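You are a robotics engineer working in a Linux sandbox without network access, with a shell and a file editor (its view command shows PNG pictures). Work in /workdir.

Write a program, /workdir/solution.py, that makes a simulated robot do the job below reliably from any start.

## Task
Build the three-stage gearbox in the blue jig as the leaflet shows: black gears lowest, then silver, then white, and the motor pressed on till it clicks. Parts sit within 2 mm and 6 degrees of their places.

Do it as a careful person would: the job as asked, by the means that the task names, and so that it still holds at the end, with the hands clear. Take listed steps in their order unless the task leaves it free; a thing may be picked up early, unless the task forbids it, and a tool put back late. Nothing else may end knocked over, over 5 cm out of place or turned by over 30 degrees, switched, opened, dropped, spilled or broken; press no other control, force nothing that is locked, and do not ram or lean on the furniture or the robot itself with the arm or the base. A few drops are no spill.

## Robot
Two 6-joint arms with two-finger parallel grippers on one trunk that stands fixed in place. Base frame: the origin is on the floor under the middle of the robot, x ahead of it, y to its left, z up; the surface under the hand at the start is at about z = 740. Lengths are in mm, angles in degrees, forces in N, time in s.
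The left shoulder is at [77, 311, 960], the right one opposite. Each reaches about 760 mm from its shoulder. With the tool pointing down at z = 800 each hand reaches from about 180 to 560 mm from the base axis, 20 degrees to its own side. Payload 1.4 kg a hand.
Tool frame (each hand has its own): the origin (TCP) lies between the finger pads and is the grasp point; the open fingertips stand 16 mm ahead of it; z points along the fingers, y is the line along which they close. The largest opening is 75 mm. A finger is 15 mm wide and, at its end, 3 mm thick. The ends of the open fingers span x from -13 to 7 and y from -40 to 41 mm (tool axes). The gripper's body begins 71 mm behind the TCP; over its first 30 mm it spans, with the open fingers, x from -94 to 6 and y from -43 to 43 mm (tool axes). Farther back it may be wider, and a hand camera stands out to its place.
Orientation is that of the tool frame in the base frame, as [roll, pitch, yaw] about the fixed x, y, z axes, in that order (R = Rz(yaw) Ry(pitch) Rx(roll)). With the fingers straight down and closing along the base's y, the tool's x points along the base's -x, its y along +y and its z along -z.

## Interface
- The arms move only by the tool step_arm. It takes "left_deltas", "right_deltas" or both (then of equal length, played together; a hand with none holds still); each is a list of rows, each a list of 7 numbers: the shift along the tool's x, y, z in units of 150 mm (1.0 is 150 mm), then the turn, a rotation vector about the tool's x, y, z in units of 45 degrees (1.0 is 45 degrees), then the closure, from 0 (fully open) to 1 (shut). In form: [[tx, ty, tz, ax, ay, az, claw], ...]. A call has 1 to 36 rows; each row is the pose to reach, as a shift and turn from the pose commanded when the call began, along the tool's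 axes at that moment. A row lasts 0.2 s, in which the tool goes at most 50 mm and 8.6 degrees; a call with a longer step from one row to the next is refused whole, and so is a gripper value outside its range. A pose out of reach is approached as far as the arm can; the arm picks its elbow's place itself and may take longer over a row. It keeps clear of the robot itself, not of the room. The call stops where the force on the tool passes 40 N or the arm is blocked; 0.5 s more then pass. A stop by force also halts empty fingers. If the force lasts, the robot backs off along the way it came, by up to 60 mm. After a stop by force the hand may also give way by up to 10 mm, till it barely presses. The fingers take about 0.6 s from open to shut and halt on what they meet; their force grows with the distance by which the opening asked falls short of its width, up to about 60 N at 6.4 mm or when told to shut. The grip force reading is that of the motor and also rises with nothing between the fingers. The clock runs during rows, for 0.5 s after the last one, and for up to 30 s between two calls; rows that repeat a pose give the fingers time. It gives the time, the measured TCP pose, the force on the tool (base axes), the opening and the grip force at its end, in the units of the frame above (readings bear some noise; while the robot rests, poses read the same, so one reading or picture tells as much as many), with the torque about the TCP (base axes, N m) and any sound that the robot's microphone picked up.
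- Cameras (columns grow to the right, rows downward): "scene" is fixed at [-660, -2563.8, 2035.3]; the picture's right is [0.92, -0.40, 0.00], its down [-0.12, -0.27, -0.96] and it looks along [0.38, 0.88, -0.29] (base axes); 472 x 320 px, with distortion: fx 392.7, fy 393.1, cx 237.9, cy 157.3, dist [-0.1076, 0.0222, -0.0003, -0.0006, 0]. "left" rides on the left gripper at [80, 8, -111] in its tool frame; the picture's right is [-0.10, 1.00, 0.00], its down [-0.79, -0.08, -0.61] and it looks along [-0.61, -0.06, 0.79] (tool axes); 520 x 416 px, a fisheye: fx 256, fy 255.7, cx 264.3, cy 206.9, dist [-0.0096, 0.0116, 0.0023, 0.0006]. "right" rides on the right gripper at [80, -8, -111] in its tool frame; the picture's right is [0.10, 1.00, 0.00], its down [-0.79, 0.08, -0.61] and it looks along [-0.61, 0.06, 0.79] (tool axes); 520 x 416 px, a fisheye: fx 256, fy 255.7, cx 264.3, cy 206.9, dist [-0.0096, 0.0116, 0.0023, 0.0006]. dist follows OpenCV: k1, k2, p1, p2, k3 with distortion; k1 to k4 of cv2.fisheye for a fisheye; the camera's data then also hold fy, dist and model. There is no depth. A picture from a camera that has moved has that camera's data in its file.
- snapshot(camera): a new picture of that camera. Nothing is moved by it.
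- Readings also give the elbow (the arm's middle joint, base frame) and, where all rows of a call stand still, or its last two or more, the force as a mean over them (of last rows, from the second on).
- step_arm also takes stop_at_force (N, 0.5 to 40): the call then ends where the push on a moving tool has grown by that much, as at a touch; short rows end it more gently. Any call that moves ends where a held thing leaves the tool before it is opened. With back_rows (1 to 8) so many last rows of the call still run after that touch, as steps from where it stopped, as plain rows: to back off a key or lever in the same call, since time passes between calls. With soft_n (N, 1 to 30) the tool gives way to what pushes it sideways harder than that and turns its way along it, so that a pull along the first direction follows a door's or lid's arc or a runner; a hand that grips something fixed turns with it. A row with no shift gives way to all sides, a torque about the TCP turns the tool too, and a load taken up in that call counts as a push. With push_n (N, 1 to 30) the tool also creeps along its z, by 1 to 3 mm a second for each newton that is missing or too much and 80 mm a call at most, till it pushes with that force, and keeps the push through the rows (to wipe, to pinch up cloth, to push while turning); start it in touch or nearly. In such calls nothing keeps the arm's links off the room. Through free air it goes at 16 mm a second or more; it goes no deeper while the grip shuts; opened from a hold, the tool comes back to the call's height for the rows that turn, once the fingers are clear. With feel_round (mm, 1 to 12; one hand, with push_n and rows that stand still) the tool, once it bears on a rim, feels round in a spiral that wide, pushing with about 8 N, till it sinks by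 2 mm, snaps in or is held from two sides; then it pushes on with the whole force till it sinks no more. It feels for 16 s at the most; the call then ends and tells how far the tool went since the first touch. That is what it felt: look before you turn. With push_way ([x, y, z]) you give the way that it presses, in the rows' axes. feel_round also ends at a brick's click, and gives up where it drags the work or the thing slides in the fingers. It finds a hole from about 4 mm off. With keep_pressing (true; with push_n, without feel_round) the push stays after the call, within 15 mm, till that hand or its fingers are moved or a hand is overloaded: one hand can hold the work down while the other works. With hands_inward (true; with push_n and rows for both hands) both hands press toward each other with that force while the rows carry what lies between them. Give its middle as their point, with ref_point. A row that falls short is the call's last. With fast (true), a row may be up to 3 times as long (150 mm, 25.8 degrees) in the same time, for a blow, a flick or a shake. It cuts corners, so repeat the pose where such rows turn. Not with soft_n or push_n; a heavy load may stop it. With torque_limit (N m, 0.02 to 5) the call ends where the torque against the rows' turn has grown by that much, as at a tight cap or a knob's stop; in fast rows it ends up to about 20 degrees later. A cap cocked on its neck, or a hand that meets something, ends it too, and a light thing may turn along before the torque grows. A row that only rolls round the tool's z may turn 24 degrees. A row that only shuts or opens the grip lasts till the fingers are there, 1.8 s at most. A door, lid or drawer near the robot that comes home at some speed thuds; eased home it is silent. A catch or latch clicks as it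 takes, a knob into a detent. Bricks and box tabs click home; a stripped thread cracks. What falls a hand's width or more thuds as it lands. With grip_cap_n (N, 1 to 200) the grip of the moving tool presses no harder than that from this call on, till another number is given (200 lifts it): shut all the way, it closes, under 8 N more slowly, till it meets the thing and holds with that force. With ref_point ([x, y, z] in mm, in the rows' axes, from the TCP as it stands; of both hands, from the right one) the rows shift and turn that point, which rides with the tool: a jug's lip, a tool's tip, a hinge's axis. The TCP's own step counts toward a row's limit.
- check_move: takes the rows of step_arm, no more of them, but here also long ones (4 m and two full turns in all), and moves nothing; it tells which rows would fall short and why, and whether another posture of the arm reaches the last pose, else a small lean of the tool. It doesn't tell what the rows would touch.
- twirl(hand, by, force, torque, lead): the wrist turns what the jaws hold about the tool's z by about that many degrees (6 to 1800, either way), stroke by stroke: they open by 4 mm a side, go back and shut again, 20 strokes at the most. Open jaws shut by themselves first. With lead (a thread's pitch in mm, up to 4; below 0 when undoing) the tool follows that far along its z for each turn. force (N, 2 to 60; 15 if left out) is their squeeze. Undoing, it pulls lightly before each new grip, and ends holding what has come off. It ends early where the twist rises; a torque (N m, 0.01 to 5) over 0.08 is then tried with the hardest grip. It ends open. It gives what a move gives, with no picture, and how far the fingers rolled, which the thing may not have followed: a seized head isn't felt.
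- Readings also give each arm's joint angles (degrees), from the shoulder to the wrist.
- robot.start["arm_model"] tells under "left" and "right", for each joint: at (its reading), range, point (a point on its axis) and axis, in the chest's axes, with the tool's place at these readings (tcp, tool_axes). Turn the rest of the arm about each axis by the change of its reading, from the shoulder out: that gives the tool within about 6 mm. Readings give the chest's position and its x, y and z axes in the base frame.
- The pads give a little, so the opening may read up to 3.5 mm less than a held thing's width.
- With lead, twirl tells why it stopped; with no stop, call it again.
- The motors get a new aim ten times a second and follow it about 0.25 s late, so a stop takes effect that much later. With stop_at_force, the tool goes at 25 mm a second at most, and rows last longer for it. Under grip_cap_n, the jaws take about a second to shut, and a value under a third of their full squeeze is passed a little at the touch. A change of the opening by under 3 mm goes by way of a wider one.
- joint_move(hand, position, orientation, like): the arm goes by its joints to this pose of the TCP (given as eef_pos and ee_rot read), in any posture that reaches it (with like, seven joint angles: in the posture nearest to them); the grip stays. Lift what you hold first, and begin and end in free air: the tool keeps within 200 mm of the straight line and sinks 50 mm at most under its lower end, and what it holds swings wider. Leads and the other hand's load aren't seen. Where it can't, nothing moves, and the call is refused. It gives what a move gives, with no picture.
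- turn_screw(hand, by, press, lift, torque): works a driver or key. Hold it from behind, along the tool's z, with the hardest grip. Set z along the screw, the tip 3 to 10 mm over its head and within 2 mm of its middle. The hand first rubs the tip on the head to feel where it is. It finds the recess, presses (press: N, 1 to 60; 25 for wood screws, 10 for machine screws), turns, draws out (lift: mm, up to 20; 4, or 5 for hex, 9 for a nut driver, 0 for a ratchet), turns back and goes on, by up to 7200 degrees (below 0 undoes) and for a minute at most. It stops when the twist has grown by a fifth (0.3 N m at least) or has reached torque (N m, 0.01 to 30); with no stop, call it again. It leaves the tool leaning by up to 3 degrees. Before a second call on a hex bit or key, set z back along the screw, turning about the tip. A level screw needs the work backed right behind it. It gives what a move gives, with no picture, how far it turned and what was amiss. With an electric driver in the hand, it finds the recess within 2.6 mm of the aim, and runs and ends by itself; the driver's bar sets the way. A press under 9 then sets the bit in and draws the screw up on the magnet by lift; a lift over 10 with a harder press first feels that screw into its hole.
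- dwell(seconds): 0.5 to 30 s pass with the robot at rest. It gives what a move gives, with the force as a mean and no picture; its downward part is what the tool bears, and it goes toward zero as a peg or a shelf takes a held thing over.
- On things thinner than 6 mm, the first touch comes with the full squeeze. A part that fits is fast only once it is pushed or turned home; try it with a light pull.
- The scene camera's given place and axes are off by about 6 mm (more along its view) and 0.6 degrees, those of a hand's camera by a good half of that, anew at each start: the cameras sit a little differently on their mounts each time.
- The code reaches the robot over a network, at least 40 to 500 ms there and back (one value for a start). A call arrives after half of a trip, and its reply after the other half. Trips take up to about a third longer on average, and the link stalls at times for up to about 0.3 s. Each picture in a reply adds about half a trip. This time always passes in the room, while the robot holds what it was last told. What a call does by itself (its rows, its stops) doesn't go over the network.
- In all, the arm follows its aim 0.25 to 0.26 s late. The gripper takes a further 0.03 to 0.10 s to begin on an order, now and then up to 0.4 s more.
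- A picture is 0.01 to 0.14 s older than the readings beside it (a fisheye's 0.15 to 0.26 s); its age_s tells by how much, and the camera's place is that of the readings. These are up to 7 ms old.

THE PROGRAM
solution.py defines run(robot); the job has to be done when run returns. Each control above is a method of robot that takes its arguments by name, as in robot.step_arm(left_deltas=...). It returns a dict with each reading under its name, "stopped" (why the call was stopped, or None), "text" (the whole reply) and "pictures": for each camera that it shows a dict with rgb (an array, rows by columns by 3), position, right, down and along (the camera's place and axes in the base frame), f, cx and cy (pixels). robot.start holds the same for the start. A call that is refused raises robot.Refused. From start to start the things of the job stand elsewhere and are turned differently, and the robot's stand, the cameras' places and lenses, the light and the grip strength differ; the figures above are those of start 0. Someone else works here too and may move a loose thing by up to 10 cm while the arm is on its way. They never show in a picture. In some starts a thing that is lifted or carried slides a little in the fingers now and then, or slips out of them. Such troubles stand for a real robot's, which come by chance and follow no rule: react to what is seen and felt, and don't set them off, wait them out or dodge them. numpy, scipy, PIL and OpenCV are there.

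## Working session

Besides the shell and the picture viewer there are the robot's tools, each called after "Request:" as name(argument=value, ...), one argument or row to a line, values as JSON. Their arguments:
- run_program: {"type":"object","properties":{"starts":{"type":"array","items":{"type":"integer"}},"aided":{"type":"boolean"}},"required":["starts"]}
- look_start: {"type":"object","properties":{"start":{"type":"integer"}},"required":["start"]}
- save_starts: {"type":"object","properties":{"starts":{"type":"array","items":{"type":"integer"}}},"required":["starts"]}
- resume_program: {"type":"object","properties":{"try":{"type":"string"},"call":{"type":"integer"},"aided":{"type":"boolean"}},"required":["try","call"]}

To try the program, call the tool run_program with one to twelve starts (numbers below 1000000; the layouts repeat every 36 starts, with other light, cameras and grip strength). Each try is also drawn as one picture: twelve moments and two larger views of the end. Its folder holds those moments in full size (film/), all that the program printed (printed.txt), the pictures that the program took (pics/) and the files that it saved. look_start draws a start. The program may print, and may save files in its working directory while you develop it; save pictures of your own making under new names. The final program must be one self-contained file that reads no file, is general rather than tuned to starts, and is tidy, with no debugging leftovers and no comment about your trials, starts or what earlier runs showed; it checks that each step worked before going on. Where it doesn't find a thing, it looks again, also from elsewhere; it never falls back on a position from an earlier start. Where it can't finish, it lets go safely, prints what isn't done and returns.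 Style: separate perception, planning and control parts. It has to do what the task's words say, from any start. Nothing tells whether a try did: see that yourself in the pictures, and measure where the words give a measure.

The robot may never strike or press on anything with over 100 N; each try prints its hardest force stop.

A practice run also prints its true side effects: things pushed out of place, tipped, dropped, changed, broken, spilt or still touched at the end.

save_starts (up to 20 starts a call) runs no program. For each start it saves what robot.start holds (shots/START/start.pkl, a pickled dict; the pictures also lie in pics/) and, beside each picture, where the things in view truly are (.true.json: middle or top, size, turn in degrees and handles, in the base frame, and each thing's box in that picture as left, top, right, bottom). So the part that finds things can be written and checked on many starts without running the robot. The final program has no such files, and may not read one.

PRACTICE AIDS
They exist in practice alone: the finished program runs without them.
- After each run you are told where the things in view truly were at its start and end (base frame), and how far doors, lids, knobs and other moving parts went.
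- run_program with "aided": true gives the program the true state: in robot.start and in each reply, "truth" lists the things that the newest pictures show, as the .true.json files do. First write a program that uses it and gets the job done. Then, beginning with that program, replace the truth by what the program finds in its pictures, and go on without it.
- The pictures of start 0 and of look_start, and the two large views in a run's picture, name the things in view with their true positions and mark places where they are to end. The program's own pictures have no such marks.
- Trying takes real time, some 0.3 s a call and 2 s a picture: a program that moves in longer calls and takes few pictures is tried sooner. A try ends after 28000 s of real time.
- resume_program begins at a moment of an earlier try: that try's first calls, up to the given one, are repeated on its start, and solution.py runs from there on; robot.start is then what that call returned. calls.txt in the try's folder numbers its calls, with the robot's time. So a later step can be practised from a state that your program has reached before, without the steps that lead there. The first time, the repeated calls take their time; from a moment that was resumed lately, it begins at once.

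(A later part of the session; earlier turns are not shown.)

```bash
cd /workdir; cat src/50_job.py; cat dev/tr.py
```

```text
# ================================================================ the job

@dataclass
class Seat:
    """Where a part belongs, as an offset from the jig or from a part fitted before.

    Coming down, the part meets a pin, a bore or a dowel at each of the entry heights. Once let
    go it may lie beside its place by the play, a twist.
    """
    name: str
    kind: Kind
    base: Thing
    offset: np.ndarray
    entries: tuple
    play: tuple
    colour: str = None

    @property
    def pose(self):
        return self.base.pose @ self.offset


class Scout:
    """Takes the arms' cameras round the bench."""
    SURVEY = [(0, 310, 0), (-36, 330, 0), (-38, 500, 15), (-10, 500, 15), (20, 500, 15), (36, 310, 0)]
    JIG_VIEWS = [(240, 0, 10, 10), (220, 55, 15, 15), (200, 30, 30, 20), (220, -30, 30, 10), (230, -55, 10, 25), (250, 0, 0, 35)]

    def __init__(self, bench, arms, planner):
        self.bench, self.arms, self.planner = bench, arms, planner

    def park(self, arm):
        goal = arm.chain.solve(hand_pose(arm.chain, 65 * arm.side, 330, 980, 0))
        if abs(arm.q - goal).max() > 5:
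            arm.move(*self.planner.route(arm, goal))

    def go(self, arm, q):
        """Takes an arm to a posture, with the other arm out of the way."""
        self.park(self.arms[arm is self.arms[0]])
        arm.move(*self.planner.route(arm, q), rest=2)

    def pictures(self, arm, postures):
        for q in postures:
            if q is not None:
                self.go(arm, q)
                yield arm.picture()

    def survey(self, arm, variant):
        """Pictures of the bench on an arm's side; each variant shows it from other places."""
        swing, roll = 12 * (variant % 3 - (variant % 3 == 2) * 3), 25 * (variant % 2)
        poses = [hand_pose(arm.chain, (azimuth + swing) * arm.side, radius, TABLE + 190, pitch, roll)
                 for azimuth, radius, pitch in self.SURVEY]
        return list(self.pictures(arm, map(arm.chain.solve, poses)))

    def calibrate(self, arm, jig):
        """Learns an arm's errors, and the jig's place, from views of the jig all round."""
        views = (self.planner.view(arm, jig.middle() + (0, 0, 10), *view) for view in self.JIG_VIEWS)
        return sum(self.bench.observe(picture, jig) for picture in self.pictures(arm, views)) >= 3

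    def find_jig(self, pictures):
        """Picks the jig from the pictures one by one, as the cameras do not agree yet."""
        options = []
        for picture in pictures:
            finder = Finder(self.bench, [picture])
            for jig in finder.find([JIG]):
                options.append((finder.adopted[jig].density * finder.adopted[jig].gain, jig.pose))
                self.bench.forget(jig)
        if not options:
            return None
        pose = max(options, key=lambda option: option[0])[1]
        yaw = 90 + wrap(heading(pose[:3, 0]) - 90, 180)
        return self.bench.add(Thing(JIG, shift(*pose[:2, 3], TABLE) @ turn('z', yaw)), [15, 15, .1, .03, .03, 7])

    def explore(self):
        """Finds the jig, calibrates both arms on it, and finds everything else."""
        for variant in range(3):
            pictures = [picture for arm in self.arms for picture in self.survey(arm, variant)]
            jig = self.find_jig(pictures)
            if jig and all(self.calibrate(arm, jig) for arm in self.arms[::-1]):
                finder = Finder(self.bench, pictures)
                finder.find_fixtures(jig)
                finder.find_parts()
                return jig
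            if jig:
                self.bench.forget(jig)
        raise Setback('the jig is not to be found')

    def look_round(self, point, kind):
        """Looks round a point from up to three sides, till no part of a kind is lacking."""
        arm = min(self.arms, key=lambda arm: length(point - arm.chain.base) - 60 * (length(point - arm.tool()[:3, 3]) < 200))
        point = np.r_[point[:2], TABLE]
        for picture in self.pictures(arm, (self.planner.view(arm, point, 290, roll, 5, 5) for roll in (0, 60, -60))):
            Finder(self.bench, [picture]).find_parts()
            if not self.bench.lacks(kind):
                return

    def look_everywhere(self, variant):
        pictures = [picture for arm in self.arms for picture in self.survey(arm, variant)]
        for part in self.bench.loose_parts():
            self.bench.forget(part)
        Finder(self.bench, pictures).find_parts()


class Fitter:
    """Takes parts from the bench and fits them, one at a time."""
    TRIES, HOVER, SINK = 10, 4.0, 5.0
    PROBES = [(0, 0), (0, 0), (-1.6, 0), (1.6, 0), (0, 1.6), (0, -1.6)]

    def __init__(self, bench, planner, scout, jig):
        self.bench, self.planner, self.scout = bench, planner, scout
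        self.stack = [jig]
        self.arm = self.part = None
        self.surveys = 0

    @property
    def holding(self):
        return bool(self.part and self.part.holder)

    def fit(self, seat):
        """Fits a part to its seat, trying again after each setback."""
        setbacks, self.part = 0, None
        for _ in range(self.TRIES):
            try:
                if setbacks:
                    self.recover(regrip=setbacks > 1)
                if not self.holding:
                    setbacks = 0
                    self.fetch(seat)
                return self.insert(seat)
            except Setback as setback:
                print(f'{seat.name}: {setback}')
                setbacks += 1
        raise Setback(f'the {seat.name} could not be fitted')

    def recover(self, regrip):
        """Backs the working hand off. A part that it does not hold is looked for anew."""
        arm, part = self.arm, self.part
        if not part:
            return
        arm.grip(arm.asked_opening)
        if self.holding and arm.opening < part.kind.width - 4:
            self.let_go(0)
        if arm.tool()[2, 3] < TABLE + 190:
            self.rise(35)
        if self.holding and regrip:
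            self.set_down(self.planner.spare_pose(arm, part))
        elif not self.holding:
            self.part = None
            self.bench.forget(part)
            self.scout.look_round(part.middle(), part.kind)

    def rise(self, height, speed=0.25):
        self.arm.glide(shift(z=height) @ self.arm.tool(), speed)

    def candidates(self, seat):
        """The loose parts that may suit a seat. A gear's colour is sure only from close by."""
        def suits(part):
            doubts = {colour: abs(shade - part.shade) for colour, shade in PLANET_SHADES.items()}
            return not seat.colour or doubts[seat.colour] <= (min(doubts.values()) if part.inspected else 0.75)
        return [part for part in self.bench.loose_parts() if part.kind is seat.kind and suits(part)]

    def choose(self, seat):
        """The loose part for a seat; if none is known, it is looked for."""
        if not self.candidates(seat):
            self.surveys += 1
            self.scout.look_everywhere(self.surveys)
        if not self.candidates(seat):
            raise Setback('it is not to be found')
        shade = PLANET_SHADES.get(seat.colour)
        return min(self.candidates(seat), key=lambda part: length(part.middle() - seat.pose[:3, 3]) +
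                   (3000 * max(abs(part.shade - shade), 0.2) if seat.colour else 0))

    def fetch(self, seat):
        """Ends with the part for a seat in a hand, gripped in a way that suits the seat."""
        relays, looked = 0, False
        for _ in range(12):
            if self.part not in self.candidates(seat):
                self.part = None
                self.part, looked = self.choose(seat), False
            part = self.part
            plan = self.planner.plan(part, seat.pose, relays)
            above = shift(z=max(42, part.kind.shape.height - part.kind.grip_height + 22)) @ part.pose @ plan.grasp
            way = difference(above, plan.arm.tool())
            self.arm = plan.arm
            self.arm.asked_opening = min(part.kind.width + Planner.PICK_GAP, Gripper.WIDEST)
            if not looked or length(way[:3]) > 12 or length(way[3:]) > 12:
                self.scout.go(self.arm, self.arm.aim(above))
            if not looked or length(way[:3]) > 60:
                self.inspect()
                looked = True
                continue
            self.pick(plan.grasp)
            if plan.relay is None:
                return
            self.set_down(plan.relay)
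            relays, looked = relays + 1, False
        raise Setback('it could not be taken')

    def inspect(self):
        """Finds the part anew from close by. If it has gone, it is looked for nearby."""
        part, self.part = self.part, None
        self.bench.forget(part)
        self.part = Finder(self.bench, [self.arm.picture()]).find_near(part.kind, part.middle())
        if self.part:
            self.part.inspected = True
        else:
            self.scout.look_round(part.middle(), part.kind)

    def pick(self, grasp):
        arm, part, kind = self.arm, self.part, self.part.kind
        weights = (1, 1, .1, .25, .25, .15)
        arm.poise(part.pose @ grasp, apply(arm.tool(), (0, 0, 10)), 10, weights, 2.5, 1)
        if not self.bench.observe(arm.picture(), part):
            raise Setback('it is not under the hand')
        for _ in range(4):
            arm.poise(part.pose @ grasp, apply(arm.tool(), (0, 0, 10)), 10, weights, 0.9, 4)
            arm.dip(arm.tool()[:3, 3], (arm.tool() - part.pose @ grasp)[2, 3], free=True)
            if -1.8 < (arm.tool() - part.pose @ grasp)[2, 3] < 1.3:
                break
        arm.grip(kind.width - 6.5)
        if not -3.5 < arm.opening - kind.width < 2:
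            arm.grip(kind.width + Planner.PICK_GAP)
            raise Setback('the fingers did not close on it')
        self.bench.take(part, arm.sensor)
        arm.drive.load(kind.mass)
        self.rise(45 if kind is SPINDLE else 30)

    def let_go(self, gap):
        part = self.part
        part.place, part.holder = part.pose, None
        self.arm.drive.load(0)
        self.arm.grip(part.kind.width + gap)

    def set_down(self, pose):
        """Stands the held part on the mat."""
        arm, part = self.arm, self.part
        self.scout.go(arm, arm.aim(shift(z=25) @ pose @ inverse(part.place)))
        self.check_grip(arm.picture())
        arm.poise(pose @ inverse(part.place), part.pose[:3, 3], self.HOVER + 1, (.2, .2, .15, .8, .8, .1), 0.9, 4)
        arm.dip(part.pose[:3, 3], part.pose[2, 3] - TABLE + self.SINK - 2)
        self.let_go(Planner.PICK_GAP)
        part.place = shift(*part.pose[:2, 3], TABLE) @ turn('z', heading(part.pose[:3, 0]))
        self.bench.belief.reset(part, np.diag(Bench.UPRIGHT ** 2))
        self.rise(part.kind.shape.height - part.kind.grip_height + 20)

    def check_grip(self, picture):
        """Finds the held part in a picture; it may have slid in the fingers."""
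        if not self.bench.observe(picture, self.part):
            self.bench.loosen(self.part, [4, .2, 4, .5, 8, .5])
            if not self.bench.observe(picture, self.part):
                raise Setback('it is not seen in the hand')

    def look_at_stack(self):
        picture = self.arm.picture()
        housing = [thing for thing in self.stack[1:] if thing.kind.period == 180]
        discs = [thing for thing in self.stack if thing.kind.period == 120]
        for thing in self.stack[:1] + housing[-1:] + discs[-1:]:
            self.bench.observe(picture, thing)
        return picture

    def insert(self, seat):
        arm, part = self.arm, self.part
        alike = turn('z', np.arange(0, 360, part.kind.period or 10))
        raised = shift(z=5) @ seat.pose
        part.place = part.place @ inverse(self.planner.best_pose(arm, part, raised @ alike, True)) @ raised
        top = max(apply(thing.pose, thing.kind.shape.rims)[:, 2].max() for thing in self.stack)
        self.scout.go(arm, arm.aim(self.tool_over(seat, top - seat.pose[2, 3] + 12)))
        self.check_grip(self.look_at_stack())
        for entry in seat.entries:
            self.enter(seat, entry)
        arm.glide(self.tool_over(seat, -1), 0.06, free=False)
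        if self.height(seat) > 2:
            arm.press(self.tip(), 8)
        if part.kind is MOTOR:
            self.click_on(seat)
        self.let_go(Planner.RELEASE_GAP)
        self.bench.put(part, seat.base, seat.offset, seat.play)
        self.stack.append(part)
        self.rise(part.kind.shape.height - part.kind.grip_height + 22)
        self.check_seat(part, seat)
        return part

    def tool_over(self, seat, height, aside=(0, 0)):
        """The tool's pose that holds the part at a height over its seat."""
        return shift(*aside, height) @ seat.pose @ inverse(self.part.place)

    def height(self, seat):
        return self.part.pose[2, 3] - seat.pose[2, 3]

    def tip(self):
        """The middle of the held part's face that meets the stack."""
        return apply(self.part.pose, (0, 0, {COVER: 25, MOTOR: 5}.get(self.part.kind, 0)))

    def hover(self, seat, entry, aside):
        """Brings the held part onto the shoulder's arc through an entry."""
        kind = self.part.kind
        tilt = 0.15 + kind.shape.radius / 150
        weights = 1, 1, .15, tilt, tilt, {0: .02, 120: .3, 180: .6}[kind.period]
        if entry == seat.entries[0]:
            self.arm.poise(self.tool_over(seat, entry, aside), self.tip(), self.HOVER, weights, 0.8, 3)
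            self.check_grip(self.look_at_stack())
        self.arm.poise(self.tool_over(seat, entry, aside), self.tip(), self.HOVER, weights, 0.45, 6)

    def enter(self, seat, entry):
        """Lowers the held part past an entry. If it stays on top, it is tried a little aside."""
        arm = self.arm
        outward = turn('z', heading(self.tip() - arm.chain.base))[:2, :2]
        fingertips = apply(self.tool_over(seat, 0), (7, 0, Gripper.TIP))[2] - seat.pose[2, 3]
        inside = max(entry - 2.5, entry - fingertips + 1 if self.part.kind is BEARING else 0)
        for probe in self.PROBES:
            self.hover(seat, entry, outward @ probe)
            arm.dip(self.tip(), self.height(seat) - entry + self.SINK)
            if self.height(seat) > inside:
                arm.press(self.tip(), 5)
            if self.height(seat) < inside:
                return
            self.bench.touch(self.part, seat.base, seat.pose[2, 3] + entry - 0.4)
            self.bench.loosen(seat.base, [.3, .3, 0, 0, 0, 1.5 * (seat.base.kind.period == 120)])
            self.rise(7, 0.1)
        raise Setback('it does not go in')

    def click_on(self, seat):
        self.arm.clicked = False
        for force in (12, 20, 30, 38):
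            self.arm.press(self.tip(), force)
            if self.arm.clicked:
                return

    def check_seat(self, part, seat):
        picture = self.look_at_stack()
        fit = self.bench.fit(picture, part, [0, 0, 3, 3, 3, 0])


def build(fitter, jig):
    """The leaflet's steps, in their order. One pin of each disc points away from the robot."""
    snug, pins = (.3, .3, .3, .3, .3, .5), turn('z', -90)
    housing = fitter.fit(Seat('cover', COVER, jig, shift(z=22), (5.5,), snug))
    fitter.fit(Seat('bearing', BEARING, housing, shift(z=29), (5,), snug))
    disc = fitter.fit(Seat('spindle', SPINDLE, housing, shift(z=-9) @ pins, (46,), (.3, .3, .3, .3, .3, 3)))
    for colour, ring, ring_height, planet_height in zip(PLANET_SHADES, RINGS, (34, 18, 15), (64, 79, 94)):
        if colour != 'black':
            disc = fitter.fit(Seat('carrier', CARRIER, jig, shift(z=planet_height - 14.5) @ pins, (9,), (1, 1, .3, .3, .3, 3)))
        for angle in PIN_ANGLES:
            offset = turn('z', angle) @ shift(PIN_CIRCLE, 0, disc.kind.shape.height - PIN_LENGTH + 1.3)
            fitter.fit(Seat(f'{colour} planet', PLANET, disc, offset, (PIN_LENGTH,), (.4, .4, .3, .3, .3, 1), colour))
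        over_planets = TABLE + planet_height + 9.5 - housing.pose[2, 3] - ring_height
        housing = fitter.fit(Seat(ring.name, ring, housing, shift(z=ring_height), (over_planets, 5.5), snug))
    fitter.fit(Seat('motor', MOTOR, housing, shift(z=6), (8.5,), snug))


def run(robot):
    bench = Bench()
    arms = [Arm(robot, name, bench.belief) for name in ('right', 'left')]
    planner = Planner(bench, arms)
    scout = Scout(bench, arms, planner)
    jig = scout.explore()
    build(Fitter(bench, planner, scout, jig), jig)
    for arm in arms:
        scout.park(arm)
import sys, time
RESUME = None
T = dict(robot=None, out=open('trace.txt', 'w'), n=0)
KN = {'gear cover': COVER, 'ball bearing': BEARING, 'output spindle': SPINDLE, 'planet carrier': CARRIER, 'geared motor': MOTOR, 'gear tray': TRAY, 'leaflet': LEAFLET, **{k.name + ' gear': k for k in RINGS}, **{c + ' planet gear': PLANET for c in PLANET_SHADES}}
def say(*a): print('%4d' % (T['robot'].base + len(T['robot'].log)), *a, file=T['out'], flush=True)
def hook(cls, name):
    def deco(g):
        f = getattr(cls, name); setattr(cls, name, lambda *a, **k: g(f, *a, **k))
    return deco
def truth_of(t):
    rep = next((l[2] for l in T['robot'].log[::-1] if l[0] == 'snapshot'), {})
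    c = [u for u in rep.get('truth') or [] if KN.get(u['name']) is t.kind]
    if not c: return ''
    u = min(c, key=lambda u: length(t.middle() - u['centre']))
    return 'TRUE %s %s z%.0f yaw %.0f tilt %.0f' % (u['name'][:2], u['centre'][:2], u['foot_top_z'][0], u['yaw'], u['tilt'])
def pose_of(p): return '%s yaw %.1f tilt %.1f' % (p[:3, 3].round(1), heading(p[:3, 0]), tilt_of(p))
@hook(Arm, 'picture')
def _(f, a):
    p = f(a); r = T['robot']; p.note = dict(tag=sys._getframe(2).f_code.co_name, arm=a.name, call=len(r.log) - 1, play=a.play.copy(), opening=a.opening, values=a.sensor.values.copy(), things=[], fits=[], known=[(t.kind.name, t.pose.copy(), bool(t.holder), t.fitted) for t in T['bench'].things])
    if p.note['tag'] == 'look_at_stack': p.note['tag'] = sys._getframe(3).f_code.co_name
    r.notes.append(p.note); return p
@hook(Bench, 'observe')
def _(f, b, p, t):
    T['fit'] = None; ok = f(b, p, t); fit = T['fit']
    p.note['things'].append((t.kind.name, t.pose.copy())); p.note['values'] = p.sensor.values.copy(); p.note['fits'].append((fit.support, fit.surprise))
    if p.note['tag'] != 'pictures' or not ok: say('     see', p.note['tag'], t.kind.name, '%.2f/%.0f' % (fit.support, fit.surprise), '' if ok else 'BAD', *([pose_of(t.pose), truth_of(t)] if t.holder or not t.fitted and t.kind in PARTS else []))
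    return ok
@hook(Bench, 'fit')
def _(f, b, p, t, *a):
    fit = T['fit'] = f(b, p, t, *a)
    if sys._getframe(2).f_code.co_name == 'check_seat':
        say('   SEAT', t.kind.name, '%.2f/%.0f' % (fit.support, fit.surprise), difference(fit.pose, t.pose), pose_of(t.pose), truth_of(t)); p.note['things'].append((t.kind.name, fit.pose.copy()))
    return fit
@hook(Arm, 'settle')
def _(f, a, goal, point, *r, **k):
    n = len(T['robot'].log); e0 = a.error(goal, point); e = f(a, goal, point, *r, **k); say('     settle %.2f in %d' % (e, len(T['robot'].log) - n), e0, a.error(goal, point)); return e
def state():
    s = T['fitter']; return (s.arm.error(s.tool_over(T['seat'], 0), s.tip()) if s.holding and T.get('seat') else s.arm.tool()[:3, 3])
@hook(Arm, 'dip')
def _(f, a, point, depth, **k): q = a.q; z = a.tool()[2, 3]; f(a, point, depth, **k); say('    dip %.1f -> %.1f' % (depth, z - a.tool()[2, 3]), '' if k else state(), 'lack %.2f' % a.dip_lack)
@hook(Arm, 'press')
def _(f, a, point, force, **k):
    try: f(a, point, force, **k)
    finally: say('    press', force, state(), np.array(T['robot'].log[-2][2][a.name + '_force']), a.clicked)
@hook(Arm, 'grip')
def _(f, a, opening): s = state(); f(a, opening); say('    grip %.1f -> %.1f %.0fN' % (opening, a.opening, a.squeeze), s)
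@hook(Arm, 'send')
def _(f, a, *r, **k):
    try: f(a, *r, **k)
    except Setback: say('  STOP', a.q, a.reply['text'].split('chest axes')[1][60:500], '|', a.reply['text'].split('clock')[0][:400]); raise
@hook(Planner, 'plan')
def _(f, s, part, goal, *r):
    p = f(s, part, goal, *r); say('  plan', part.kind.name, '%.2f' % part.shade, pose_of(part.pose), p.arm.name, 'pitch %.0f cost %.1f' % (180 - tilt_of(p.grasp), p.cost), '' if p.relay is None else 'RELAY ' + pose_of(p.relay)); return p
@hook(Fitter, 'inspect')
def _(f, s):
    part = s.part; f(s)
    if not s.part: say('  GONE', part.kind.name, part.middle(), truth_of(part))
@hook(Fitter, 'hover')
def _(f, s, seat, entry, *r): T['seat'] = seat; say('   hover', entry, *r, 'q', s.arm.q.round()); f(s, seat, entry, *r)
@hook(Fitter, 'recover')
def _(f, s, **k): say(' RECOVER', k, s.holding); f(s, **k)
_print = print
def print(*a, **k):
    if 'file' not in k and T['robot']: say(' PRINT', *a)
    _print(*a, **k)
@hook(Scout, 'look_everywhere')
def _(f, s, *r): say(' SURVEY'); f(s, *r)
@hook(Fitter, 'fit')
def _(f, s, seat):
    T['n'] += 1; T['fitter'], T['seat'] = s, None
    if T['n'] < len(s.stack): return s.stack[T['n']]
    r = T['robot']; r.checkpoint(T['n'], s); say('== STEP', T['n'], seat.name, 'clock %.0f cpu %.0f' % (s.scout.arms[0].reply['clock'], time.process_time()), [k.name for k in PARTS if s.bench.lacks(k)])
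    return f(s, seat)
@hook(Bench, '__init__')
def _(f, b): f(b); T['bench'] = b
@hook(Scout, 'explore')
def _(f, s):
    j = f(s); say('jig', pose_of(j.pose)); return j
_plain = run
def run(robot):
    T['robot'] = robot
    if not RESUME: return _plain(robot)
    s = robot.restore(*RESUME); T['bench'] = s.bench; build(s, s.stack[0])
    for a in s.scout.arms: s.scout.park(a)
```

```bash
cd /workdir; cat dev/rec.py dev/lib.py dev/v1.py dev/l1.py dev/ed.py dev/build.py dev/f2.py; grep -n "== STEP\|PRINT\|SEAT" runs/025_start1/trace.txt | cut -c1-220
```

```text
import pickle, time, traceback, io, os
np.set_printoptions(precision=2, suppress=True, linewidth=200)
_run = run
class Recorder:
    def __init__(s, robot):
        s._r = robot; s.start = robot.start; s.Refused = robot.Refused; s.log = []; s.notes = []; s.base = 0; s.checks = {}
    def __getattr__(s, name):
        f = getattr(s._r, name)
        def call(**kw):
            t = time.time()
            try: out = f(**kw)
            except s.Refused as e:
                s.log.append((name, kw, str(e), 0)); raise
            o = dict(out)
            if o.get('pictures'): o['pictures'] = {k: {**p, 'rgb': cv2.imencode('.png', p['rgb'])[1]} for k, p in o['pictures'].items()}
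            s.log.append((name, kw, o, time.time() - t)); return out
        return call
    def checkpoint(s, tag, state):
        class P(pickle.Pickler):
            def persistent_id(p, o):
                if o is s: return 'robot'
                if isinstance(o, Kind): return 'kind ' + o.name
                if isinstance(o, type) and globals().get(o.__name__) is o: return 'class ' + o.__name__
        b = io.BytesIO(); P(b, 2).dump(state); s.checks[tag] = (s.base + len(s.log), b.getvalue())
    def restore(s, run, tag):
        n, data = pickle.load(open(f'/workdir/runs/{run}/checks.pkl', 'rb'))[tag]; s.base = n
        class U(pickle.Unpickler):
            def persistent_load(u, i):
                if i == 'robot': return s
                if i[:5] == 'class': return globals()[i[6:]]
                return next(k for k in [JIG, KIT_PLATE, TRAY, LEAFLET, STAND, *PARTS] if k.name == i[5:])
        return U(io.BytesIO(data)).load()
def run(robot):
    r = Recorder(robot); t = time.time()
    try: _run(r)
    except Exception: print(traceback.format_exc()[-900:])
    pickle.dump((r.start, r.log, r.notes), open('rec.pkl', 'wb')); pickle.dump(r.checks, open('checks.pkl', 'wb'))
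    print('calls', len(r.log), 'pics', sum(l[0] == 'snapshot' for l in r.log), 'real %.0f cpu %.0f' % (time.time() - t, time.process_time()))
import os; os.environ['OMP_NUM_THREADS']=os.environ['OPENBLAS_NUM_THREADS']='1'
import sys,glob,pickle,time,json; sys.path.insert(0,'/workdir/dev')
for _f in sorted(glob.glob('/workdir/src/*.py')): exec(compile(open(_f).read(),_f,'exec'))
from plot import grid,plot
np.set_printoptions(precision=2,suppress=True,linewidth=200)
def load(run):
    st,log,notes=pickle.load(open(f'/workdir/runs/{run}/rec.pkl','rb'))
    for l in log:
        if isinstance(l[2],dict):
            for p in (l[2].get('pictures') or {}).values(): p['rgb']=cv2.imdecode(p['rgb'],1)
    return st,log,notes
def bgr(p,gamma=.75): return np.ascontiguousarray((255*(np.asarray(p)[...,::-1]/255.)**gamma).astype(np.uint8))
class FakeStart:
    def __init__(s,st): s.start=st
def setup(run):
    st,log,notes=load(run); B=Belief(); arms={n:Arm(FakeStart(st),n,B) for n in('right','left')}
    pics=[]
    for n in notes:
        rep=log[n[2]][2]; p=Picture(rep['pictures'][n[1]],arms[n[1]].sensor,n[3],n[4]); p.tag=n[0]; p.name=n[1]; p.truth=rep.get('truth'); pics.append(p)
    return B,arms,pics
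def draw(p,things,sc=3,half=75,gamma=.75,text='',others=None,c=None):
    uv=np.vstack([visible_edges(p,t,[o for o in (others or things) if o is not t])[0] for t in things])
    if c is None: c=p.project(apply(things[0].pose,things[0].kind.shape.middle))
    c=np.clip(np.array(c).astype(int),half,[520-half,416-half]); x0,y0=c-half
    im=cv2.resize(bgr(p.rgb[y0:y0+2*half,x0:x0+2*half],gamma),None,fx=sc,fy=sc,interpolation=cv2.INTER_CUBIC)
    for u in ((uv-[x0,y0]+.5)*sc-.5): cv2.circle(im,(int(round(u[0])),int(round(u[1]))),1 if sc>2.5 else 0,(0,0,255),-1)
    im=np.ascontiguousarray(im[::-1,::-1]); cv2.putText(im,text,(3,16),0,.5,(0,255,255),1); return im
RUNS=['011_start0','011_start1','011_start5']+[f'012_start{s}' for s in(2,3,4,7,10,14,16,17,18,20,22)]
def ready(run):
    B,arms,pics=setup(run); vals,J=pickle.load(open('/workdir/dev/calibs.pkl','rb'))[run]
    for n,a in arms.items(): a.sensor.values[:]=vals[n]
    for p in pics: p.place()
    return B,arms,pics,J
def truths(pics):
    th={}
    for p in pics:
        for t in p.truth or []: th[(t['name'],tuple(t['centre']))]=t
    return list(th.values())
def orthoT(pics,T,x0,x1,y0,y1,res,pw=8):
    X,Y=np.meshgrid(np.arange(x0,x1,res),np.arange(y1,y0,-res)); P=apply(T,np.dstack([X,Y,0*X]).reshape(-1,3)); acc=np.zeros((len(P),3)); W=np.zeros(len(P))
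    for p in pics:
        d=length(P-p.eye); w=p.shows(P,4)*((p.eye[2]-P[:,2])/d**2*300)**pw
        im=cv2.remap(p.rgb,p.project(P).reshape(*X.shape,2).astype(np.float32),None,cv2.INTER_CUBIC).reshape(-1,3); acc+=im*w[:,None]; W+=w
    return np.clip(acc/(W[:,None]+1e-30),0,255).reshape(*X.shape,3)
KN={'gear cover':COVER,'ball bearing':BEARING,'output spindle':SPINDLE,'planet carrier':CARRIER,'geared motor':MOTOR,'gear tray':TRAY,'leaflet':LEAFLET,**{k.name+" gear":k for k in RINGS},**{c+" planet gear":PLANET for c in PLANET_SHADES}}
def truth_thing(t):
    k=KN[t['name']]; return Thing(k,shift(*t['centre'][:2],t['foot_top_z'][0])@turn('z',t['yaw']+(90 if k in(SPINDLE,CARRIER,LEAFLET) else 0)))
def rows_for(B,p,t): return B.rows((t,np.eye(6)),(p.sensor,-p.sensor.camera_jacobian(p,t.pose[:3,3])))
KINDS={**{k.name:k for k in [JIG,KIT_PLATE,TRAY,LEAFLET,*PARTS]},**{c+' planet':PLANET for c in PLANET_SHADES}}
def shots(run,start=None):
    st,log,notes=load(run); st0=load(start)[0] if start else st; B=Belief(); arms={n:Arm(FakeStart(st0),n,B) for n in('right','left')}; out=[]
    import copy
    for n in notes:
        if not isinstance(n,dict): continue
        sen=copy.copy(arms[n['arm']].sensor); sen.values=n['values']; rep=log[n['call']][2]
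        p=Picture(rep['pictures'][n['arm']],sen,n['play'],n['opening']); p.tag=n['tag']; p.name=n['arm']; p.truth=rep.get('truth'); p.things=[Thing(KINDS[k],T) for k,T in n['things']]; p.call=n['call']; out.append(p)
    return out
def crop(p,sc=3,half=60,marks=True,gamma=.75):
    c=p.project(p.things[-1].middle()) if p.things else p.project(apply(p.tool,[0,0,14]))
    ts=p.things if marks and p.things else [Thing(PLANET,shift(z=-1000))]
    return draw(p,ts,sc,half,gamma,f'{p.call} {p.tag}',c=c)
from lib import *
# v1.py run:call[,call] ... -> crops of those pictures
ims=[]; half=int(os.environ.get('H',90)); sc=float(os.environ.get('S',2))
for a in sys.argv[1:]:
    run,calls=a.split(':'); P={p.call+1:p for p in shots(run)}
    for c in calls.split(','):
        p=P[int(c)]; ims.append(crop(p,sc,half,not os.environ.get('NO')))
cv2.imwrite('/workdir/view/a.png',grid(ims,int(os.environ.get('C',4))))
from lib import *
run,a,b=sys.argv[1],int(sys.argv[2]),int(sys.argv[3]); st,log,notes=load(run)
for i in range(a-1,b):
    name,kw,r,dt=log[i]; n='left' if 'left_deltas' in kw or kw.get('camera')=='left' else 'right'
    if not isinstance(r,dict): print(i+1,name,r); continue
    if name=='snapshot': continue
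    print(i+1,name[:4],n[0],len(kw.get(n+'_deltas',[])),'t%.1f'%r['clock'],r[n+'_eef_pos'],r[n+'_ee_rot'],'F',r[n+'_force'],'w',r[n+'_gripper_width'],r[n+'_finger_force'],r['stopped'] or '',[l for l in r['text'].split('\n') if 'sound' in l or 'click' in l or 'thud' in l])
def sub(f,a,b,n=1):
    f=f'/workdir/{f}.py' if '/' in f else f'/workdir/src/{f}.py'; s=open(f).read(); assert s.count(a)>=1,(f,a); open(f,'w').write(s.replace(a,b) if n==0 else s.replace(a,b,n))
def between(f,a,b,new):
    f=f'/workdir/{f}.py' if '/' in f else f'/workdir/src/{f}.py'; s=open(f).read(); i=s.index(a); j=s.index(b,i+1) if b else len(s); open(f,'w').write(s[:i]+new+s[j:])
"""build.py [extra dev files]: src/*.py (+ extras, + recorder) -> solution.py ; 'final' = no extras"""
import sys,glob
def source(): return ''.join(open(f).read() for f in sorted(glob.glob('/workdir/src/*.py')))
if __name__=='__main__':
    s=source()
    if sys.argv[1:]!=['final']:
        for f in sys.argv[1:]+['rec']: s+='\n\n'+open(f'/workdir/dev/{f}.py').read()
    open('/workdir/solution.py','w').write(s); compile(s,'solution.py','exec'); print(s.count('\n'),'lines')
from lib import *
# per run and arm: the open fingers' mean edge picture
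out={}
for run in RUNS:
    B,arms,pics=setup(run)
    for n,a in arms.items():
        P=[p for p in pics if p.name==n and p.opening>74]; a.sensor.values[:]=0
        p=P[0]; p.place(); med=np.median([q.contrast for q in P],0).astype(np.float32); rgb=np.median([q.rgb for q in P],0)
        g=np.array([np.sqrt((cv2.Sobel(q.contrast,-1,1,0)**2+cv2.Sobel(q.contrast,-1,0,1)**2).sum(2))/8 for q in P])
        out[run,n]=dict(rgb=rgb.astype(np.uint8),contrast=med,grad=np.median(g,0),mount=a.sensor.mount,focal=p.focal,centre=p.centre,lens=p.lens,n=len(P),opening=np.mean([q.opening for q in P]))
    for r in(run,): pass
pickle.dump(out,open('fingers.pkl','wb')); ims=[]
for k in list(out)[:4]:
    d=out[k]; p.focal,p.centre,p.lens,p.pose,p.eye=d['focal'],d['centre'],d['lens'],d['mount'],d['mount'][:3,3]; print(k,d['n'],d['opening'],d['mount'][:3,3])
    for s in(-1,1):
        c0=np.round(p.project(np.array([7,s*37.5,16.]))).astype(int)+(0,22); h=36
        ims.append(cv2.resize(bgr(d['rgb'][c0[1]-h:c0[1]+h,c0[0]-h:c0[0]+h],.6),None,fx=5,fy=5,interpolation=cv2.INTER_CUBIC)[::-1,::-1])
cv2.imwrite('/workdir/view/a.png',grid(ims,4))
2:  49 == STEP 1 cover clock 104 cpu 16 []
35:  96    SEAT cover 0.69/1 [-0.17  0.09 -0.21  0.17  0.48  0.13] [ 425.7 -150.9  761.9] yaw 90.4 tilt 0.2 TRUE ge [425.0, -150.0] z762 yaw -89 tilt 0
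36:  96 == STEP 2 bearing clock 214 cpu 25 []
78: 150    SEAT bearing 0.71/2 [-0.16  0.17 -3.2  -1.32 -0.57  0.  ] [ 425.7 -151.   791. ] yaw 90.4 tilt 0.7 TRUE ba [424.0, -150.0] z791 yaw 98 tilt 0
79: 150 == STEP 3 spindle clock 302 cpu 28 []
108: 172    SEAT spindle 0.64/0 [-0.02 -0.03  1.31 -0.01 -0.31  0.02] [ 425.4 -151.   753.3] yaw 2.3 tilt 1.0 TRUE ou [425.0, -149.0] z753 yaw -87 tilt 0
109: 172 == STEP 4 black planet clock 347 cpu 30 []
135: 195    SEAT planet 0.58/6 [-0.2  -0.56 -1.18  3.71 -2.61 -0.08] [ 442.5 -150.1  803.8] yaw 2.1 tilt 1.0 TRUE bl [441.0, -150.0] z804 yaw -88 tilt 0
136: 195 == STEP 5 black planet clock 385 cpu 32 []
162: 220    SEAT planet 0.55/3 [-0.31  0.22 -2.81  0.04 -3.1   0.02] [ 418.  -137.3  804.2] yaw 122.1 tilt 1.0 TRUE bl [416.0, -137.0] z804 yaw 55 tilt 0
163: 220 == STEP 6 black planet clock 431 cpu 34 []
175: 234  PRINT black planet: the fingers did not close on it
218: 286    SEAT planet 0.64/4 [-0.27 -0.1  -0.23 -4.47 -4.27 -0.06] [ 418.8 -164.4  803.7] yaw -119.1 tilt 1.0 TRUE bl [418.0, -163.0] z804 yaw 70 tilt 0
219: 286 == STEP 7 black ring clock 540 cpu 37 []
248: 311    SEAT black ring 0.65/0 [-0.03  0.    0.01 -0.15 -0.08 -0.05] [ 425.7 -150.5  795.8] yaw 90.1 tilt 0.9 TRUE bl [425.0, -150.0] z796 yaw -90 tilt 0
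249: 311 == STEP 8 carrier clock 586 cpu 40 []
274: 331    SEAT carrier 0.80/2 [-0.45 -0.29  0.88  0.08 -0.96 -0.02] [ 423.  -151.5  804.5] yaw 3.2 tilt 0.1 TRUE pl [423.0, -150.0] z805 yaw 37 tilt 0
275: 331 == STEP 9 silver planet clock 623 cpu 43 []
308: 362    SEAT planet 0.68/4 [-0.55  0.13  1.97  1.18 -4.6   0.03] [ 438.8 -150.3  819.3] yaw 4.7 tilt 0.3 TRUE si [439.0, -148.0] z819 yaw -82 tilt 0
309: 362 == STEP 10 silver planet clock 680 cpu 46 []
334: 381    SEAT planet 0.57/5 [-0.66  0.24  1.19  1.46 -5.21  0.03] [ 413.5 -138.6  819.3] yaw 124.9 tilt 0.4 TRUE si [413.0, -137.0] z819 yaw -118 tilt 0
335: 381 == STEP 11 silver planet clock 718 cpu 48 []
362: 405    SEAT planet 0.69/5 [-0.15 -0.35  1.22 -2.   -6.08 -0.  ] [ 415.6 -166.3  819.2] yaw -115.1 tilt 0.6 TRUE si [415.0, -164.0] z819 yaw -55 tilt 0
363: 405 == STEP 12 silver ring clock 763 cpu 50 []
419: 492  PRINT silver ring: it does not go in
458: 557  PRINT silver ring: it does not go in
510: 640  PRINT silver ring: it does not go in
549: 697  PRINT silver ring: it does not go in
601: 783  PRINT silver ring: it does not go in
640: 854  PRINT silver ring: it does not go in
695: 935  PRINT silver ring: it does not go in
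734: 990  PRINT silver ring: it does not go in
769:1026    SEAT silver ring 0.78/2 [-0.24 -0.45  0.98  0.36 -1.55 -0.02] [ 426.1 -150.4  814.3] yaw 89.9 tilt 0.5 TRUE si [426.0, -149.0] z814 yaw 90 tilt 0
770:1026 == STEP 13 carrier clock 1740 cpu 73 []
797:1047    SEAT carrier 0.68/1 [ 0.13  0.22 -0.81 -0.77  0.37  0.14] [ 425.1 -150.8  819.4] yaw 1.3 tilt 0.1 TRUE pl [423.0, -150.0] z820 yaw -89 tilt 0
798:1047 == STEP 14 white planet clock 1779 cpu 76 []
830:1084    SEAT planet 0.61/7 [-0.22 -0.15 -1.86  1.18  2.44 -0.02] [ 440.9 -150.6  833.9] yaw 1.6 tilt 0.2 TRUE wh [439.0, -150.0] z834 yaw 161 tilt 0
831:1084 == STEP 15 white planet clock 1844 cpu 78 []
857:1104    SEAT planet 0.69/8 [-0.91  0.63 -2.83  1.96 -0.19  0.04] [ 416.3 -137.4  833.6] yaw 121.8 tilt 0.5 TRUE wh [413.0, -138.0] z834 yaw 175 tilt 0
858:1104 == STEP 16 white planet clock 1878 cpu 80 []
885:1133    SEAT planet 0.56/5 [-0.28 -0.47 -0.25  3.63  3.74  0.  ] [ 417.1 -165.1  833.4] yaw -118.2 tilt 0.6 TRUE wh [416.0, -165.0] z834 yaw -5 tilt 0
886:1133 == STEP 17 white ring clock 1927 cpu 81 []
920:1168    SEAT white ring 0.78/2 [-0.3   0.49  0.32  0.14 -0.93  0.07] [ 425.8 -150.6  829.5] yaw 90.2 tilt 0.5 TRUE wh [426.0, -150.0] z829 yaw -90 tilt 0
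921:1168 == STEP 18 motor clock 1995 cpu 86 []
951:1196  PRINT motor: stopped in row 9 (right hand): the arm was blocked; the commanded pose is now the measured one
975:1224    SEAT motor 0.65/1 [-0.27 -0.04  1.13  0.41 -0.75  0.18] [ 425.8 -150.6  835.6] yaw 89.8 tilt 0.0 
976:1225  PRINT calls 1225 pics 154 real 4314 cpu 92
```

```bash
cd /workdir; sed -n '363,420p;735,769p;921,976p' runs/025_start1/trace.txt | cut -c1-230
```

```text
 405 == STEP 12 silver ring clock 763 cpu 50 []
 405   plan silver ring 0.17 [ 275.1 -338.7  740. ] yaw 150.0 tilt 0.0 right pitch 8 cost 1.9 
 407      see inspect silver ring 0.85/0  [ 276.5 -336.5  740.7] yaw 147.9 tilt 0.1 TRUE si [277.0, -337.0] z740 yaw -33 tilt 0
 407   plan silver ring 0.29 [ 276.5 -336.5  740.7] yaw 147.9 tilt 0.1 right pitch 8 cost 0.9 
 408      settle 1.02 in 0 [ 3.36 -0.4   2.9  -0.23 -0.88  0.13] [ 3.36 -0.4   2.9  -0.23 -0.88  0.13]
 409      see pick silver ring 0.81/4  [ 276.5 -336.3  740.6] yaw 147.8 tilt 0.1 TRUE si [277.0, -337.0] z740 yaw -33 tilt 0
 410      settle 0.64 in 1 [ 2.63  0.19  2.03 -0.08 -0.77 -0.02] [-0.04  0.62 -0.02 -0.12 -0.01  1.24]
 411     dip 9.6 -> 11.9  lack -0.01
 412      settle 0.78 in 0 [ 0.39  0.53 -0.22  0.03 -0.13  0.04] [ 0.39  0.53 -0.22  0.03 -0.13  0.04]
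 413     dip 10.3 -> 11.6  lack -0.11
 414     grip 51.5 -> 56.6 54N [ 275.49 -338.22  761.11]
 417      see insert jig 0.84/1 
 417      see insert black ring 0.81/6 
 417      see insert carrier 0.82/2 
 417      see insert silver ring 0.70/1  [ 428.1 -151.8  840.8] yaw 89.2 tilt 1.0 TRUE si [428.0, -149.0] z838 yaw 90 tilt 2
 417    hover 14.575479916832478 [0. 0.] q [ 25.  32.  75.  66.  -6. -43.]
 421      settle 0.69 in 3 [-1.77  1.69  0.18 -0.02  0.13  0.1 ] [-0.28  0.22  0.22 -0.91 -0.44  0.61]
 422      see hover jig 0.87/7 
 422      see hover black ring 0.77/2 
 422      see hover carrier 0.67/2 
 422      see hover silver ring 0.69/1  [ 426.8 -149.4  832.5] yaw 89.6 tilt 1.7 TRUE si [427.0, -147.0] z829 yaw 90 tilt 2
 426      settle 0.56 in 4 [ 0.32 -0.51 -0.04 -0.96 -0.54  0.48] [-0.32 -0.12 -0.15 -0.97 -0.4   0.32]
 427     dip 9.1 -> 3.3 [ -0.02   1.01 -15.37  -0.7   -0.43   0.27] lack -0.11
 429     press 5 [  0.74   1.76 -14.68  -0.42  -0.63   0.25] [-0.5  0.4  5.5] False
 430    hover 14.575479916832478 [0. 0.] q [ 25.  33.  76.  66.  -6. -44.]
 433      settle 0.57 in 3 [ 2.12  2.87 -1.94 -0.06 -1.39  0.33] [-0.62 -0.01 -1.19 -0.52 -0.78 -0.11]
 434      see hover jig 0.88/3 
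 434      see hover black ring 0.77/5 
 434      see hover carrier 0.59/1 
 434      see hover silver ring 0.66/6  [ 427.9 -150.4  833.8] yaw 90.2 tilt 1.6 TRUE si [428.0, -148.0] z831 yaw 91 tilt 2
 436      settle 0.72 in 2 [-0.99  0.38 -1.26 -0.5  -0.73 -0.07] [-0.63 -0.44 -1.27 -0.91 -0.91  0.24]
 437     dip 10.3 -> 8.3 [  1.24   0.99 -11.52  -0.3   -1.53   0.22] lack -0.11
 437    hover 5.5 [0. 0.] q [ 25.  34.  76.  65.  -7. -44.]
 443      settle 1.51 in 6 [ 2.61  1.62 -2.   -0.04 -2.08  0.21] [-0.59 -0.2   1.85 -0.64 -1.82  0.17]
 444     dip 7.1 -> 0.7 [-2.31 -0.74 -6.9  -0.91 -1.25  0.21] lack -0.11
 446     press 5 [-2.23 -1.27 -7.17 -0.9  -1.2   0.12] [-2.9 -1.2  5.6] False
 447    hover 5.5 [0. 0.] q [ 25.  34.  75.  65.  -7. -44.]
 453      settle 1.28 in 6 [-0.36 -0.15 -1.98 -0.53 -2.01  0.17] [-0.29 -0.87 -1.77 -0.89 -2.14 -0.02]
 454     dip 10.7 -> 7.2 [ 0.55  0.93 -4.11 -0.39 -2.51  0.07] lack -0.11
 456     press 5 [ 0.04  1.06 -4.02 -0.39 -2.48  0.1 ] [-6.9 -2.9  6. ] False
 457    hover 5.5 [-1.48 -0.6 ] q [ 24.  35.  75.  66.  -7. -45.]
 463      settle 1.44 in 6 [ 0.46  1.82  1.6   0.04 -3.23  0.11] [-0.8   0.4  -0.7  -0.32 -2.73  0.4 ]
 464     dip 9.6 -> 5.9 [ 0.68  1.1  -4.29 -0.24 -2.91  0.43] lack -0.11
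 466     press 5 [ 0.99  0.72 -4.4  -0.21 -2.97  0.38] [-4.4 -1.8  6.2] False
 467    hover 5.5 [1.48 0.6 ] q [ 24.  35.  74.  67.  -7. -44.]
 473      settle 1.34 in 6 [ 3.74  3.22  0.6   0.07 -3.6   0.53] [-0.14  0.33  1.3  -0.69 -2.87  0.3 ]
 474     dip 7.6 -> 1.3 [-2.51 -0.41 -6.8  -0.87 -2.45  0.27] lack -0.11
 476     press 5 [-2.78 -0.59 -6.94 -0.91 -2.45  0.31] [-3.1 -1.5  5.1] False
 477    hover 5.5 [-0.6   1.48] q [ 24.  35.  73.  67.  -8. -44.]
 483      settle 1.75 in 6 [-1.51  1.63 -1.95 -0.5  -3.24  0.3 ] [-0.99  0.08 -1.7  -1.16 -3.49  0.4 ]
 484     dip 10.7 -> 4.5 [-0.42 -1.7  -6.73 -1.17 -3.49  0.42] lack -0.11
 486     press 5 [-0.41 -1.68 -6.83 -1.11 -3.49  0.41] [-3.3 -1.1  5.4] False
 487    hover 5.5 [ 0.6  -1.48] q [ 24.  36.  73.  68.  -8. -44.]
 488      settle 1.66 in 1 [ 2.23 -2.06 -1.59 -0.73 -4.28  0.41] [-0.37  0.07 -1.44 -0.09 -3.64 -0.11]
 489     dip 10.2 -> 6.4 [-0.17  1.84 -4.39  0.03 -3.98 -0.09] lack -0.11
 491     press 5 [-0.64  1.55 -4.59 -0.01 -3.89 -0.09] [-4.  -0.7  5.3] False
 492  PRINT silver ring: it does not go in
 492  RECOVER {'regrip': False} True
 990  RECOVER {'regrip': True} True
 991     grip 51.5 -> 56.8 53N [ 0.63  1.95 -9.22 -0.44 -1.37  0.07]
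 994      see set_down silver ring 0.82/1  [ 541.1 -201.7  765.2] yaw 60.0 tilt 0.3 TRUE si [542.0, -199.0] z763 yaw 60 tilt 0
 995      settle 0.33 in 0 [-0.45  1.43  0.07  0.07  0.13  0.1 ] [-0.45  1.43  0.07  0.07  0.13  0.1 ]
 996     dip 7.9 -> 3.2 [-115.42   52.06   72.23   -0.      1.56   30.24] lack 0.28
 997     grip 72.0 -> 71.8 0N [ 541.17 -202.31  763.02]
 998   plan silver ring 0.44 [ 541.4 -201.8  740. ] yaw 59.9 tilt 0.0 right pitch 8 cost 0.1 
1000      see inspect silver ring 0.86/0  [ 540.6 -200.6  740.1] yaw 60.1 tilt 0.5 TRUE si [543.0, -199.0] z740 yaw 60 tilt 0
1000   plan silver ring 0.41 [ 540.6 -200.6  740.1] yaw 60.1 tilt 0.5 right pitch 8 cost 0.1 
1002      settle 1.86 in 1 [-1.48  2.89 -1.75 -0.02  0.32  0.23] [-2.95  0.13 -3.46 -1.1   0.41  0.18]
1003      see pick silver ring 0.85/6  [ 541.  -200.6  740.3] yaw 59.9 tilt 0.6 TRUE si [543.0, -199.0] z740 yaw 60 tilt 0
1004      settle 0.84 in 1 [-2.03  0.16 -2.85 -1.04  0.16 -0.03] [-0.22  0.65  0.76 -1.01 -0.41  0.6 ]
1005     dip 9.1 -> 8.5  lack 0.34
1006     grip 51.5 -> 56.8 53N [ 542.66 -201.46  762.64]
1009      see insert jig 0.89/1 
1009      see insert black ring 0.71/1 
1009      see insert carrier 0.41/1 BAD
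1009      see insert silver ring 0.73/5  [ 427.1 -148.3  841.4] yaw 90.7 tilt 0.5 TRUE si [427.0, -146.0] z839 yaw 91 tilt 2
1009    hover 14.575479916832478 [0. 0.] q [ 24.  32.  75.  64.  -3. -14.]
1012      settle 0.36 in 2 [-0.79  0.09  0.85  0.24  0.14  0.02] [-0.01 -0.08  0.9   0.19 -0.06 -0.07]
1013      see hover jig 0.91/2 
1013      see hover black ring 0.73/1 
1013      see hover carrier 0.36/3 BAD
1013      see hover silver ring 0.72/2  [ 427.  -149.2  831.6] yaw 90.2 tilt 0.7 TRUE si [427.0, -147.0] z829 yaw 90 tilt 2
1014      settle 0.30 in 1 [ 0.42 -0.5   0.93  0.26 -0.01 -0.01] [ 0.25 -0.06  0.92  0.44  0.07 -0.03]
1015     dip 8.1 -> 7.9 [ 1.08  0.4  -9.76  0.55 -0.42  0.08] lack 0.34
1015    hover 5.5 [0. 0.] q [ 24.  34.  76.  62.  -3. -14.]
1019      settle 0.36 in 4 [ 2.46  1.   -0.25  0.8  -0.98  0.08] [-0.17 -0.05 -0.07  0.51 -0.44  0.25]
1020     dip 9.0 -> 6.8 [ 1.4   0.74 -2.75  0.76 -0.95  0.23] lack 0.34
1023     press 8 [ 0.33  1.03 -1.79  0.01 -0.21 -0.22] [-4.6 -2.   8. ] False
1024     grip 66.0 -> 65.7 0N [ 427.56 -150.76  837.68]
1026      see check_seat jig 0.92/1 
1026      see check_seat silver ring 0.78/20 
1026      see check_seat carrier 0.32/4 BAD
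1026    SEAT silver ring 0.78/2 [-0.24 -0.45  0.98  0.36 -1.55 -0.02] [ 426.1 -150.4  814.3] yaw 89.9 tilt 0.5 TRUE si [426.0, -149.0] z814 yaw 90 tilt 0
1168 == STEP 18 motor clock 1995 cpu 86 []
1168   plan motor -0.58 [340.7 213.8 746. ] yaw 105.0 tilt 0.0 right pitch 29 cost 4.0 
1170      see inspect motor 0.65/7  [343.8 208.7 750.3] yaw 106.5 tilt 0.3 
1170   plan motor -0.62 [343.8 208.7 750.3] yaw 106.5 tilt 0.3 right pitch 29 cost 3.0 
1171      settle 1.52 in 0 [0.84 1.29 0.11 0.17 0.02 0.1 ] [0.84 1.29 0.11 0.17 0.02 0.1 ]
1172      see pick motor 0.64/19  [344.8 209.3 750.2] yaw 107.3 tilt 0.2 
1174      settle 0.79 in 2 [ 2.04  1.44 -1.03  0.03  0.11  0.84] [-0.14 -0.82 -0.44 -0.08  1.32 -0.9 ]
1175     dip 10.3 -> 10.7  lack 0.18
1176     grip 31.5 -> 37.1 53N [342.19 206.75 795.17]
1179      see insert jig 0.88/10 
1179      see insert white ring 0.72/16 
1179      see insert carrier 0.62/4 
1179      see insert motor 0.75/17  [ 427.8 -155.   858.5] yaw 92.2 tilt 1.6 
1179    hover 8.5 [0. 0.] q [21. 10. 99. 40. -5. -7.]
1183      settle 0.71 in 3 [-0.14  0.87 -1.2  -0.16 -0.04 -0.11] [ 0.24 -0.11 -1.32 -0.81 -0.29 -0.24]
1184      see hover jig 0.95/7 
1184      see hover white ring 0.57/17 
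1184      see hover carrier 0.41/2 BAD
1184      see hover motor 0.77/3  [ 426.5 -149.2  848.5] yaw 90.4 tilt 1.2 
1185      settle 0.46 in 1 [ 0.62 -1.49 -1.07 -1.04 -0.35 -0.48] [-0.04  0.03 -1.08 -0.67 -0.19 -0.26]
1186     dip 10.0 -> 9.3 [ 1.6  -0.2  -4.1  -0.47 -0.98 -0.27] lack 0.18
1189     press 8 [-0.47  0.51 -2.46 -0.57 -0.33 -0.  ] [-3.  -1.1  7.6] False
1191     press 12 [-0.55  0.79 -2.67 -0.56 -0.3  -0.08] [-4.7 -0.7 12.1] False
1193     press 20 [-0.41  0.81 -1.93 -0.52 -0.41 -0.29] [-5.2  0.6 20.8] False
1195     press 30 [ 0.04  0.19 -1.58 -0.51 -0.66 -0.4 ] [-5.4 -0.7 26.3] False
1196   STOP [ 21.9   11.3  102.66  34.57  -3.69  -4.5 ] , 1.0]]
head pan, tilt: [-19.8, 59.5]
stops so far: 1
stopped in row 9 (right hand): the arm was blocked; the commanded pose is now the measured one | 
1196     press 38 [ 2.42  0.15  0.41 -0.28 -1.21 -0.54] [0.8 2.  2.4] False
1196  PRINT motor: stopped in row 9 (right hand): the arm was blocked; the commanded pose is now the measured one
1196  RECOVER {'regrip': False} True
1197     grip 31.5 -> 37.2 53N [ 2.42  0.15  0.41 -0.28 -1.21 -0.54]
1200      see insert jig 0.84/3 
1200      see insert white ring 0.46/19 
1200      see insert carrier 0.01/1 BAD
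1200      see insert motor 0.66/6  [ 418.6 -154.8  859.4] yaw 89.7 tilt 2.5 
1200    hover 8.5 [0. 0.] q [22.  9. 99. 41. -3. -4.]
1204      settle 1.68 in 3 [ 5.54  2.57  2.6   0.59 -1.38  0.18] [ 1.82  0.78  1.37  0.04 -0.68  0.53]
1205      see hover jig 0.84/2 
1205      see hover white ring 0.45/11 BAD
1205      see hover carrier 0.00/inf BAD
1205      see hover motor 0.73/4  [ 425.2 -151.6  846.1] yaw 89.3 tilt 0.6 
1209      settle 0.43 in 4 [ 1.8   0.79  1.3   0.06 -0.58  0.63] [ 0.58 -0.02  0.69 -0.07 -0.27 -0.15]
1210     dip 8.3 -> 9.0 [ 1.91  0.31 -2.75  0.18 -0.94 -0.19] lack 0.18
1213     press 8 [ 1.19 -1.11 -2.15 -0.03 -0.57 -0.24] [-4.1 -2.2  8.6] False
1215     press 12 [ 0.87 -0.63 -2.13 -0.03 -0.57 -0.15] [-2.8 -1.4 11.8] False
1217     press 20 [ 0.86  0.22 -2.03 -0.06 -0.62 -0.06] [-2.6 -1.3 21.1] False
1219     press 30 [ 1.39 -0.96 -1.64 -0.09 -0.85 -0.22] [-4.7 -1.9 27.4] False
1221     press 38 [ 1.63 -0.86 -1.67 -0.07 -0.89 -0.22] [-0.6  0.9 36. ] False
1222     grip 46.0 -> 46.4 0N [ 420.4  -153.13  882.56]
1224      see check_seat jig 0.82/4 
1224      see check_seat motor 0.64/19 
1224      see check_seat carrier 0.00/inf BAD
1224    SEAT motor 0.65/1 [-0.27 -0.04  1.13  0.41 -0.75  0.18] [ 425.8 -150.6  835.6] yaw 89.8 tilt 0.0 
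1225  PRINT calls 1225 pics 154 real 4314 cpu 92
```

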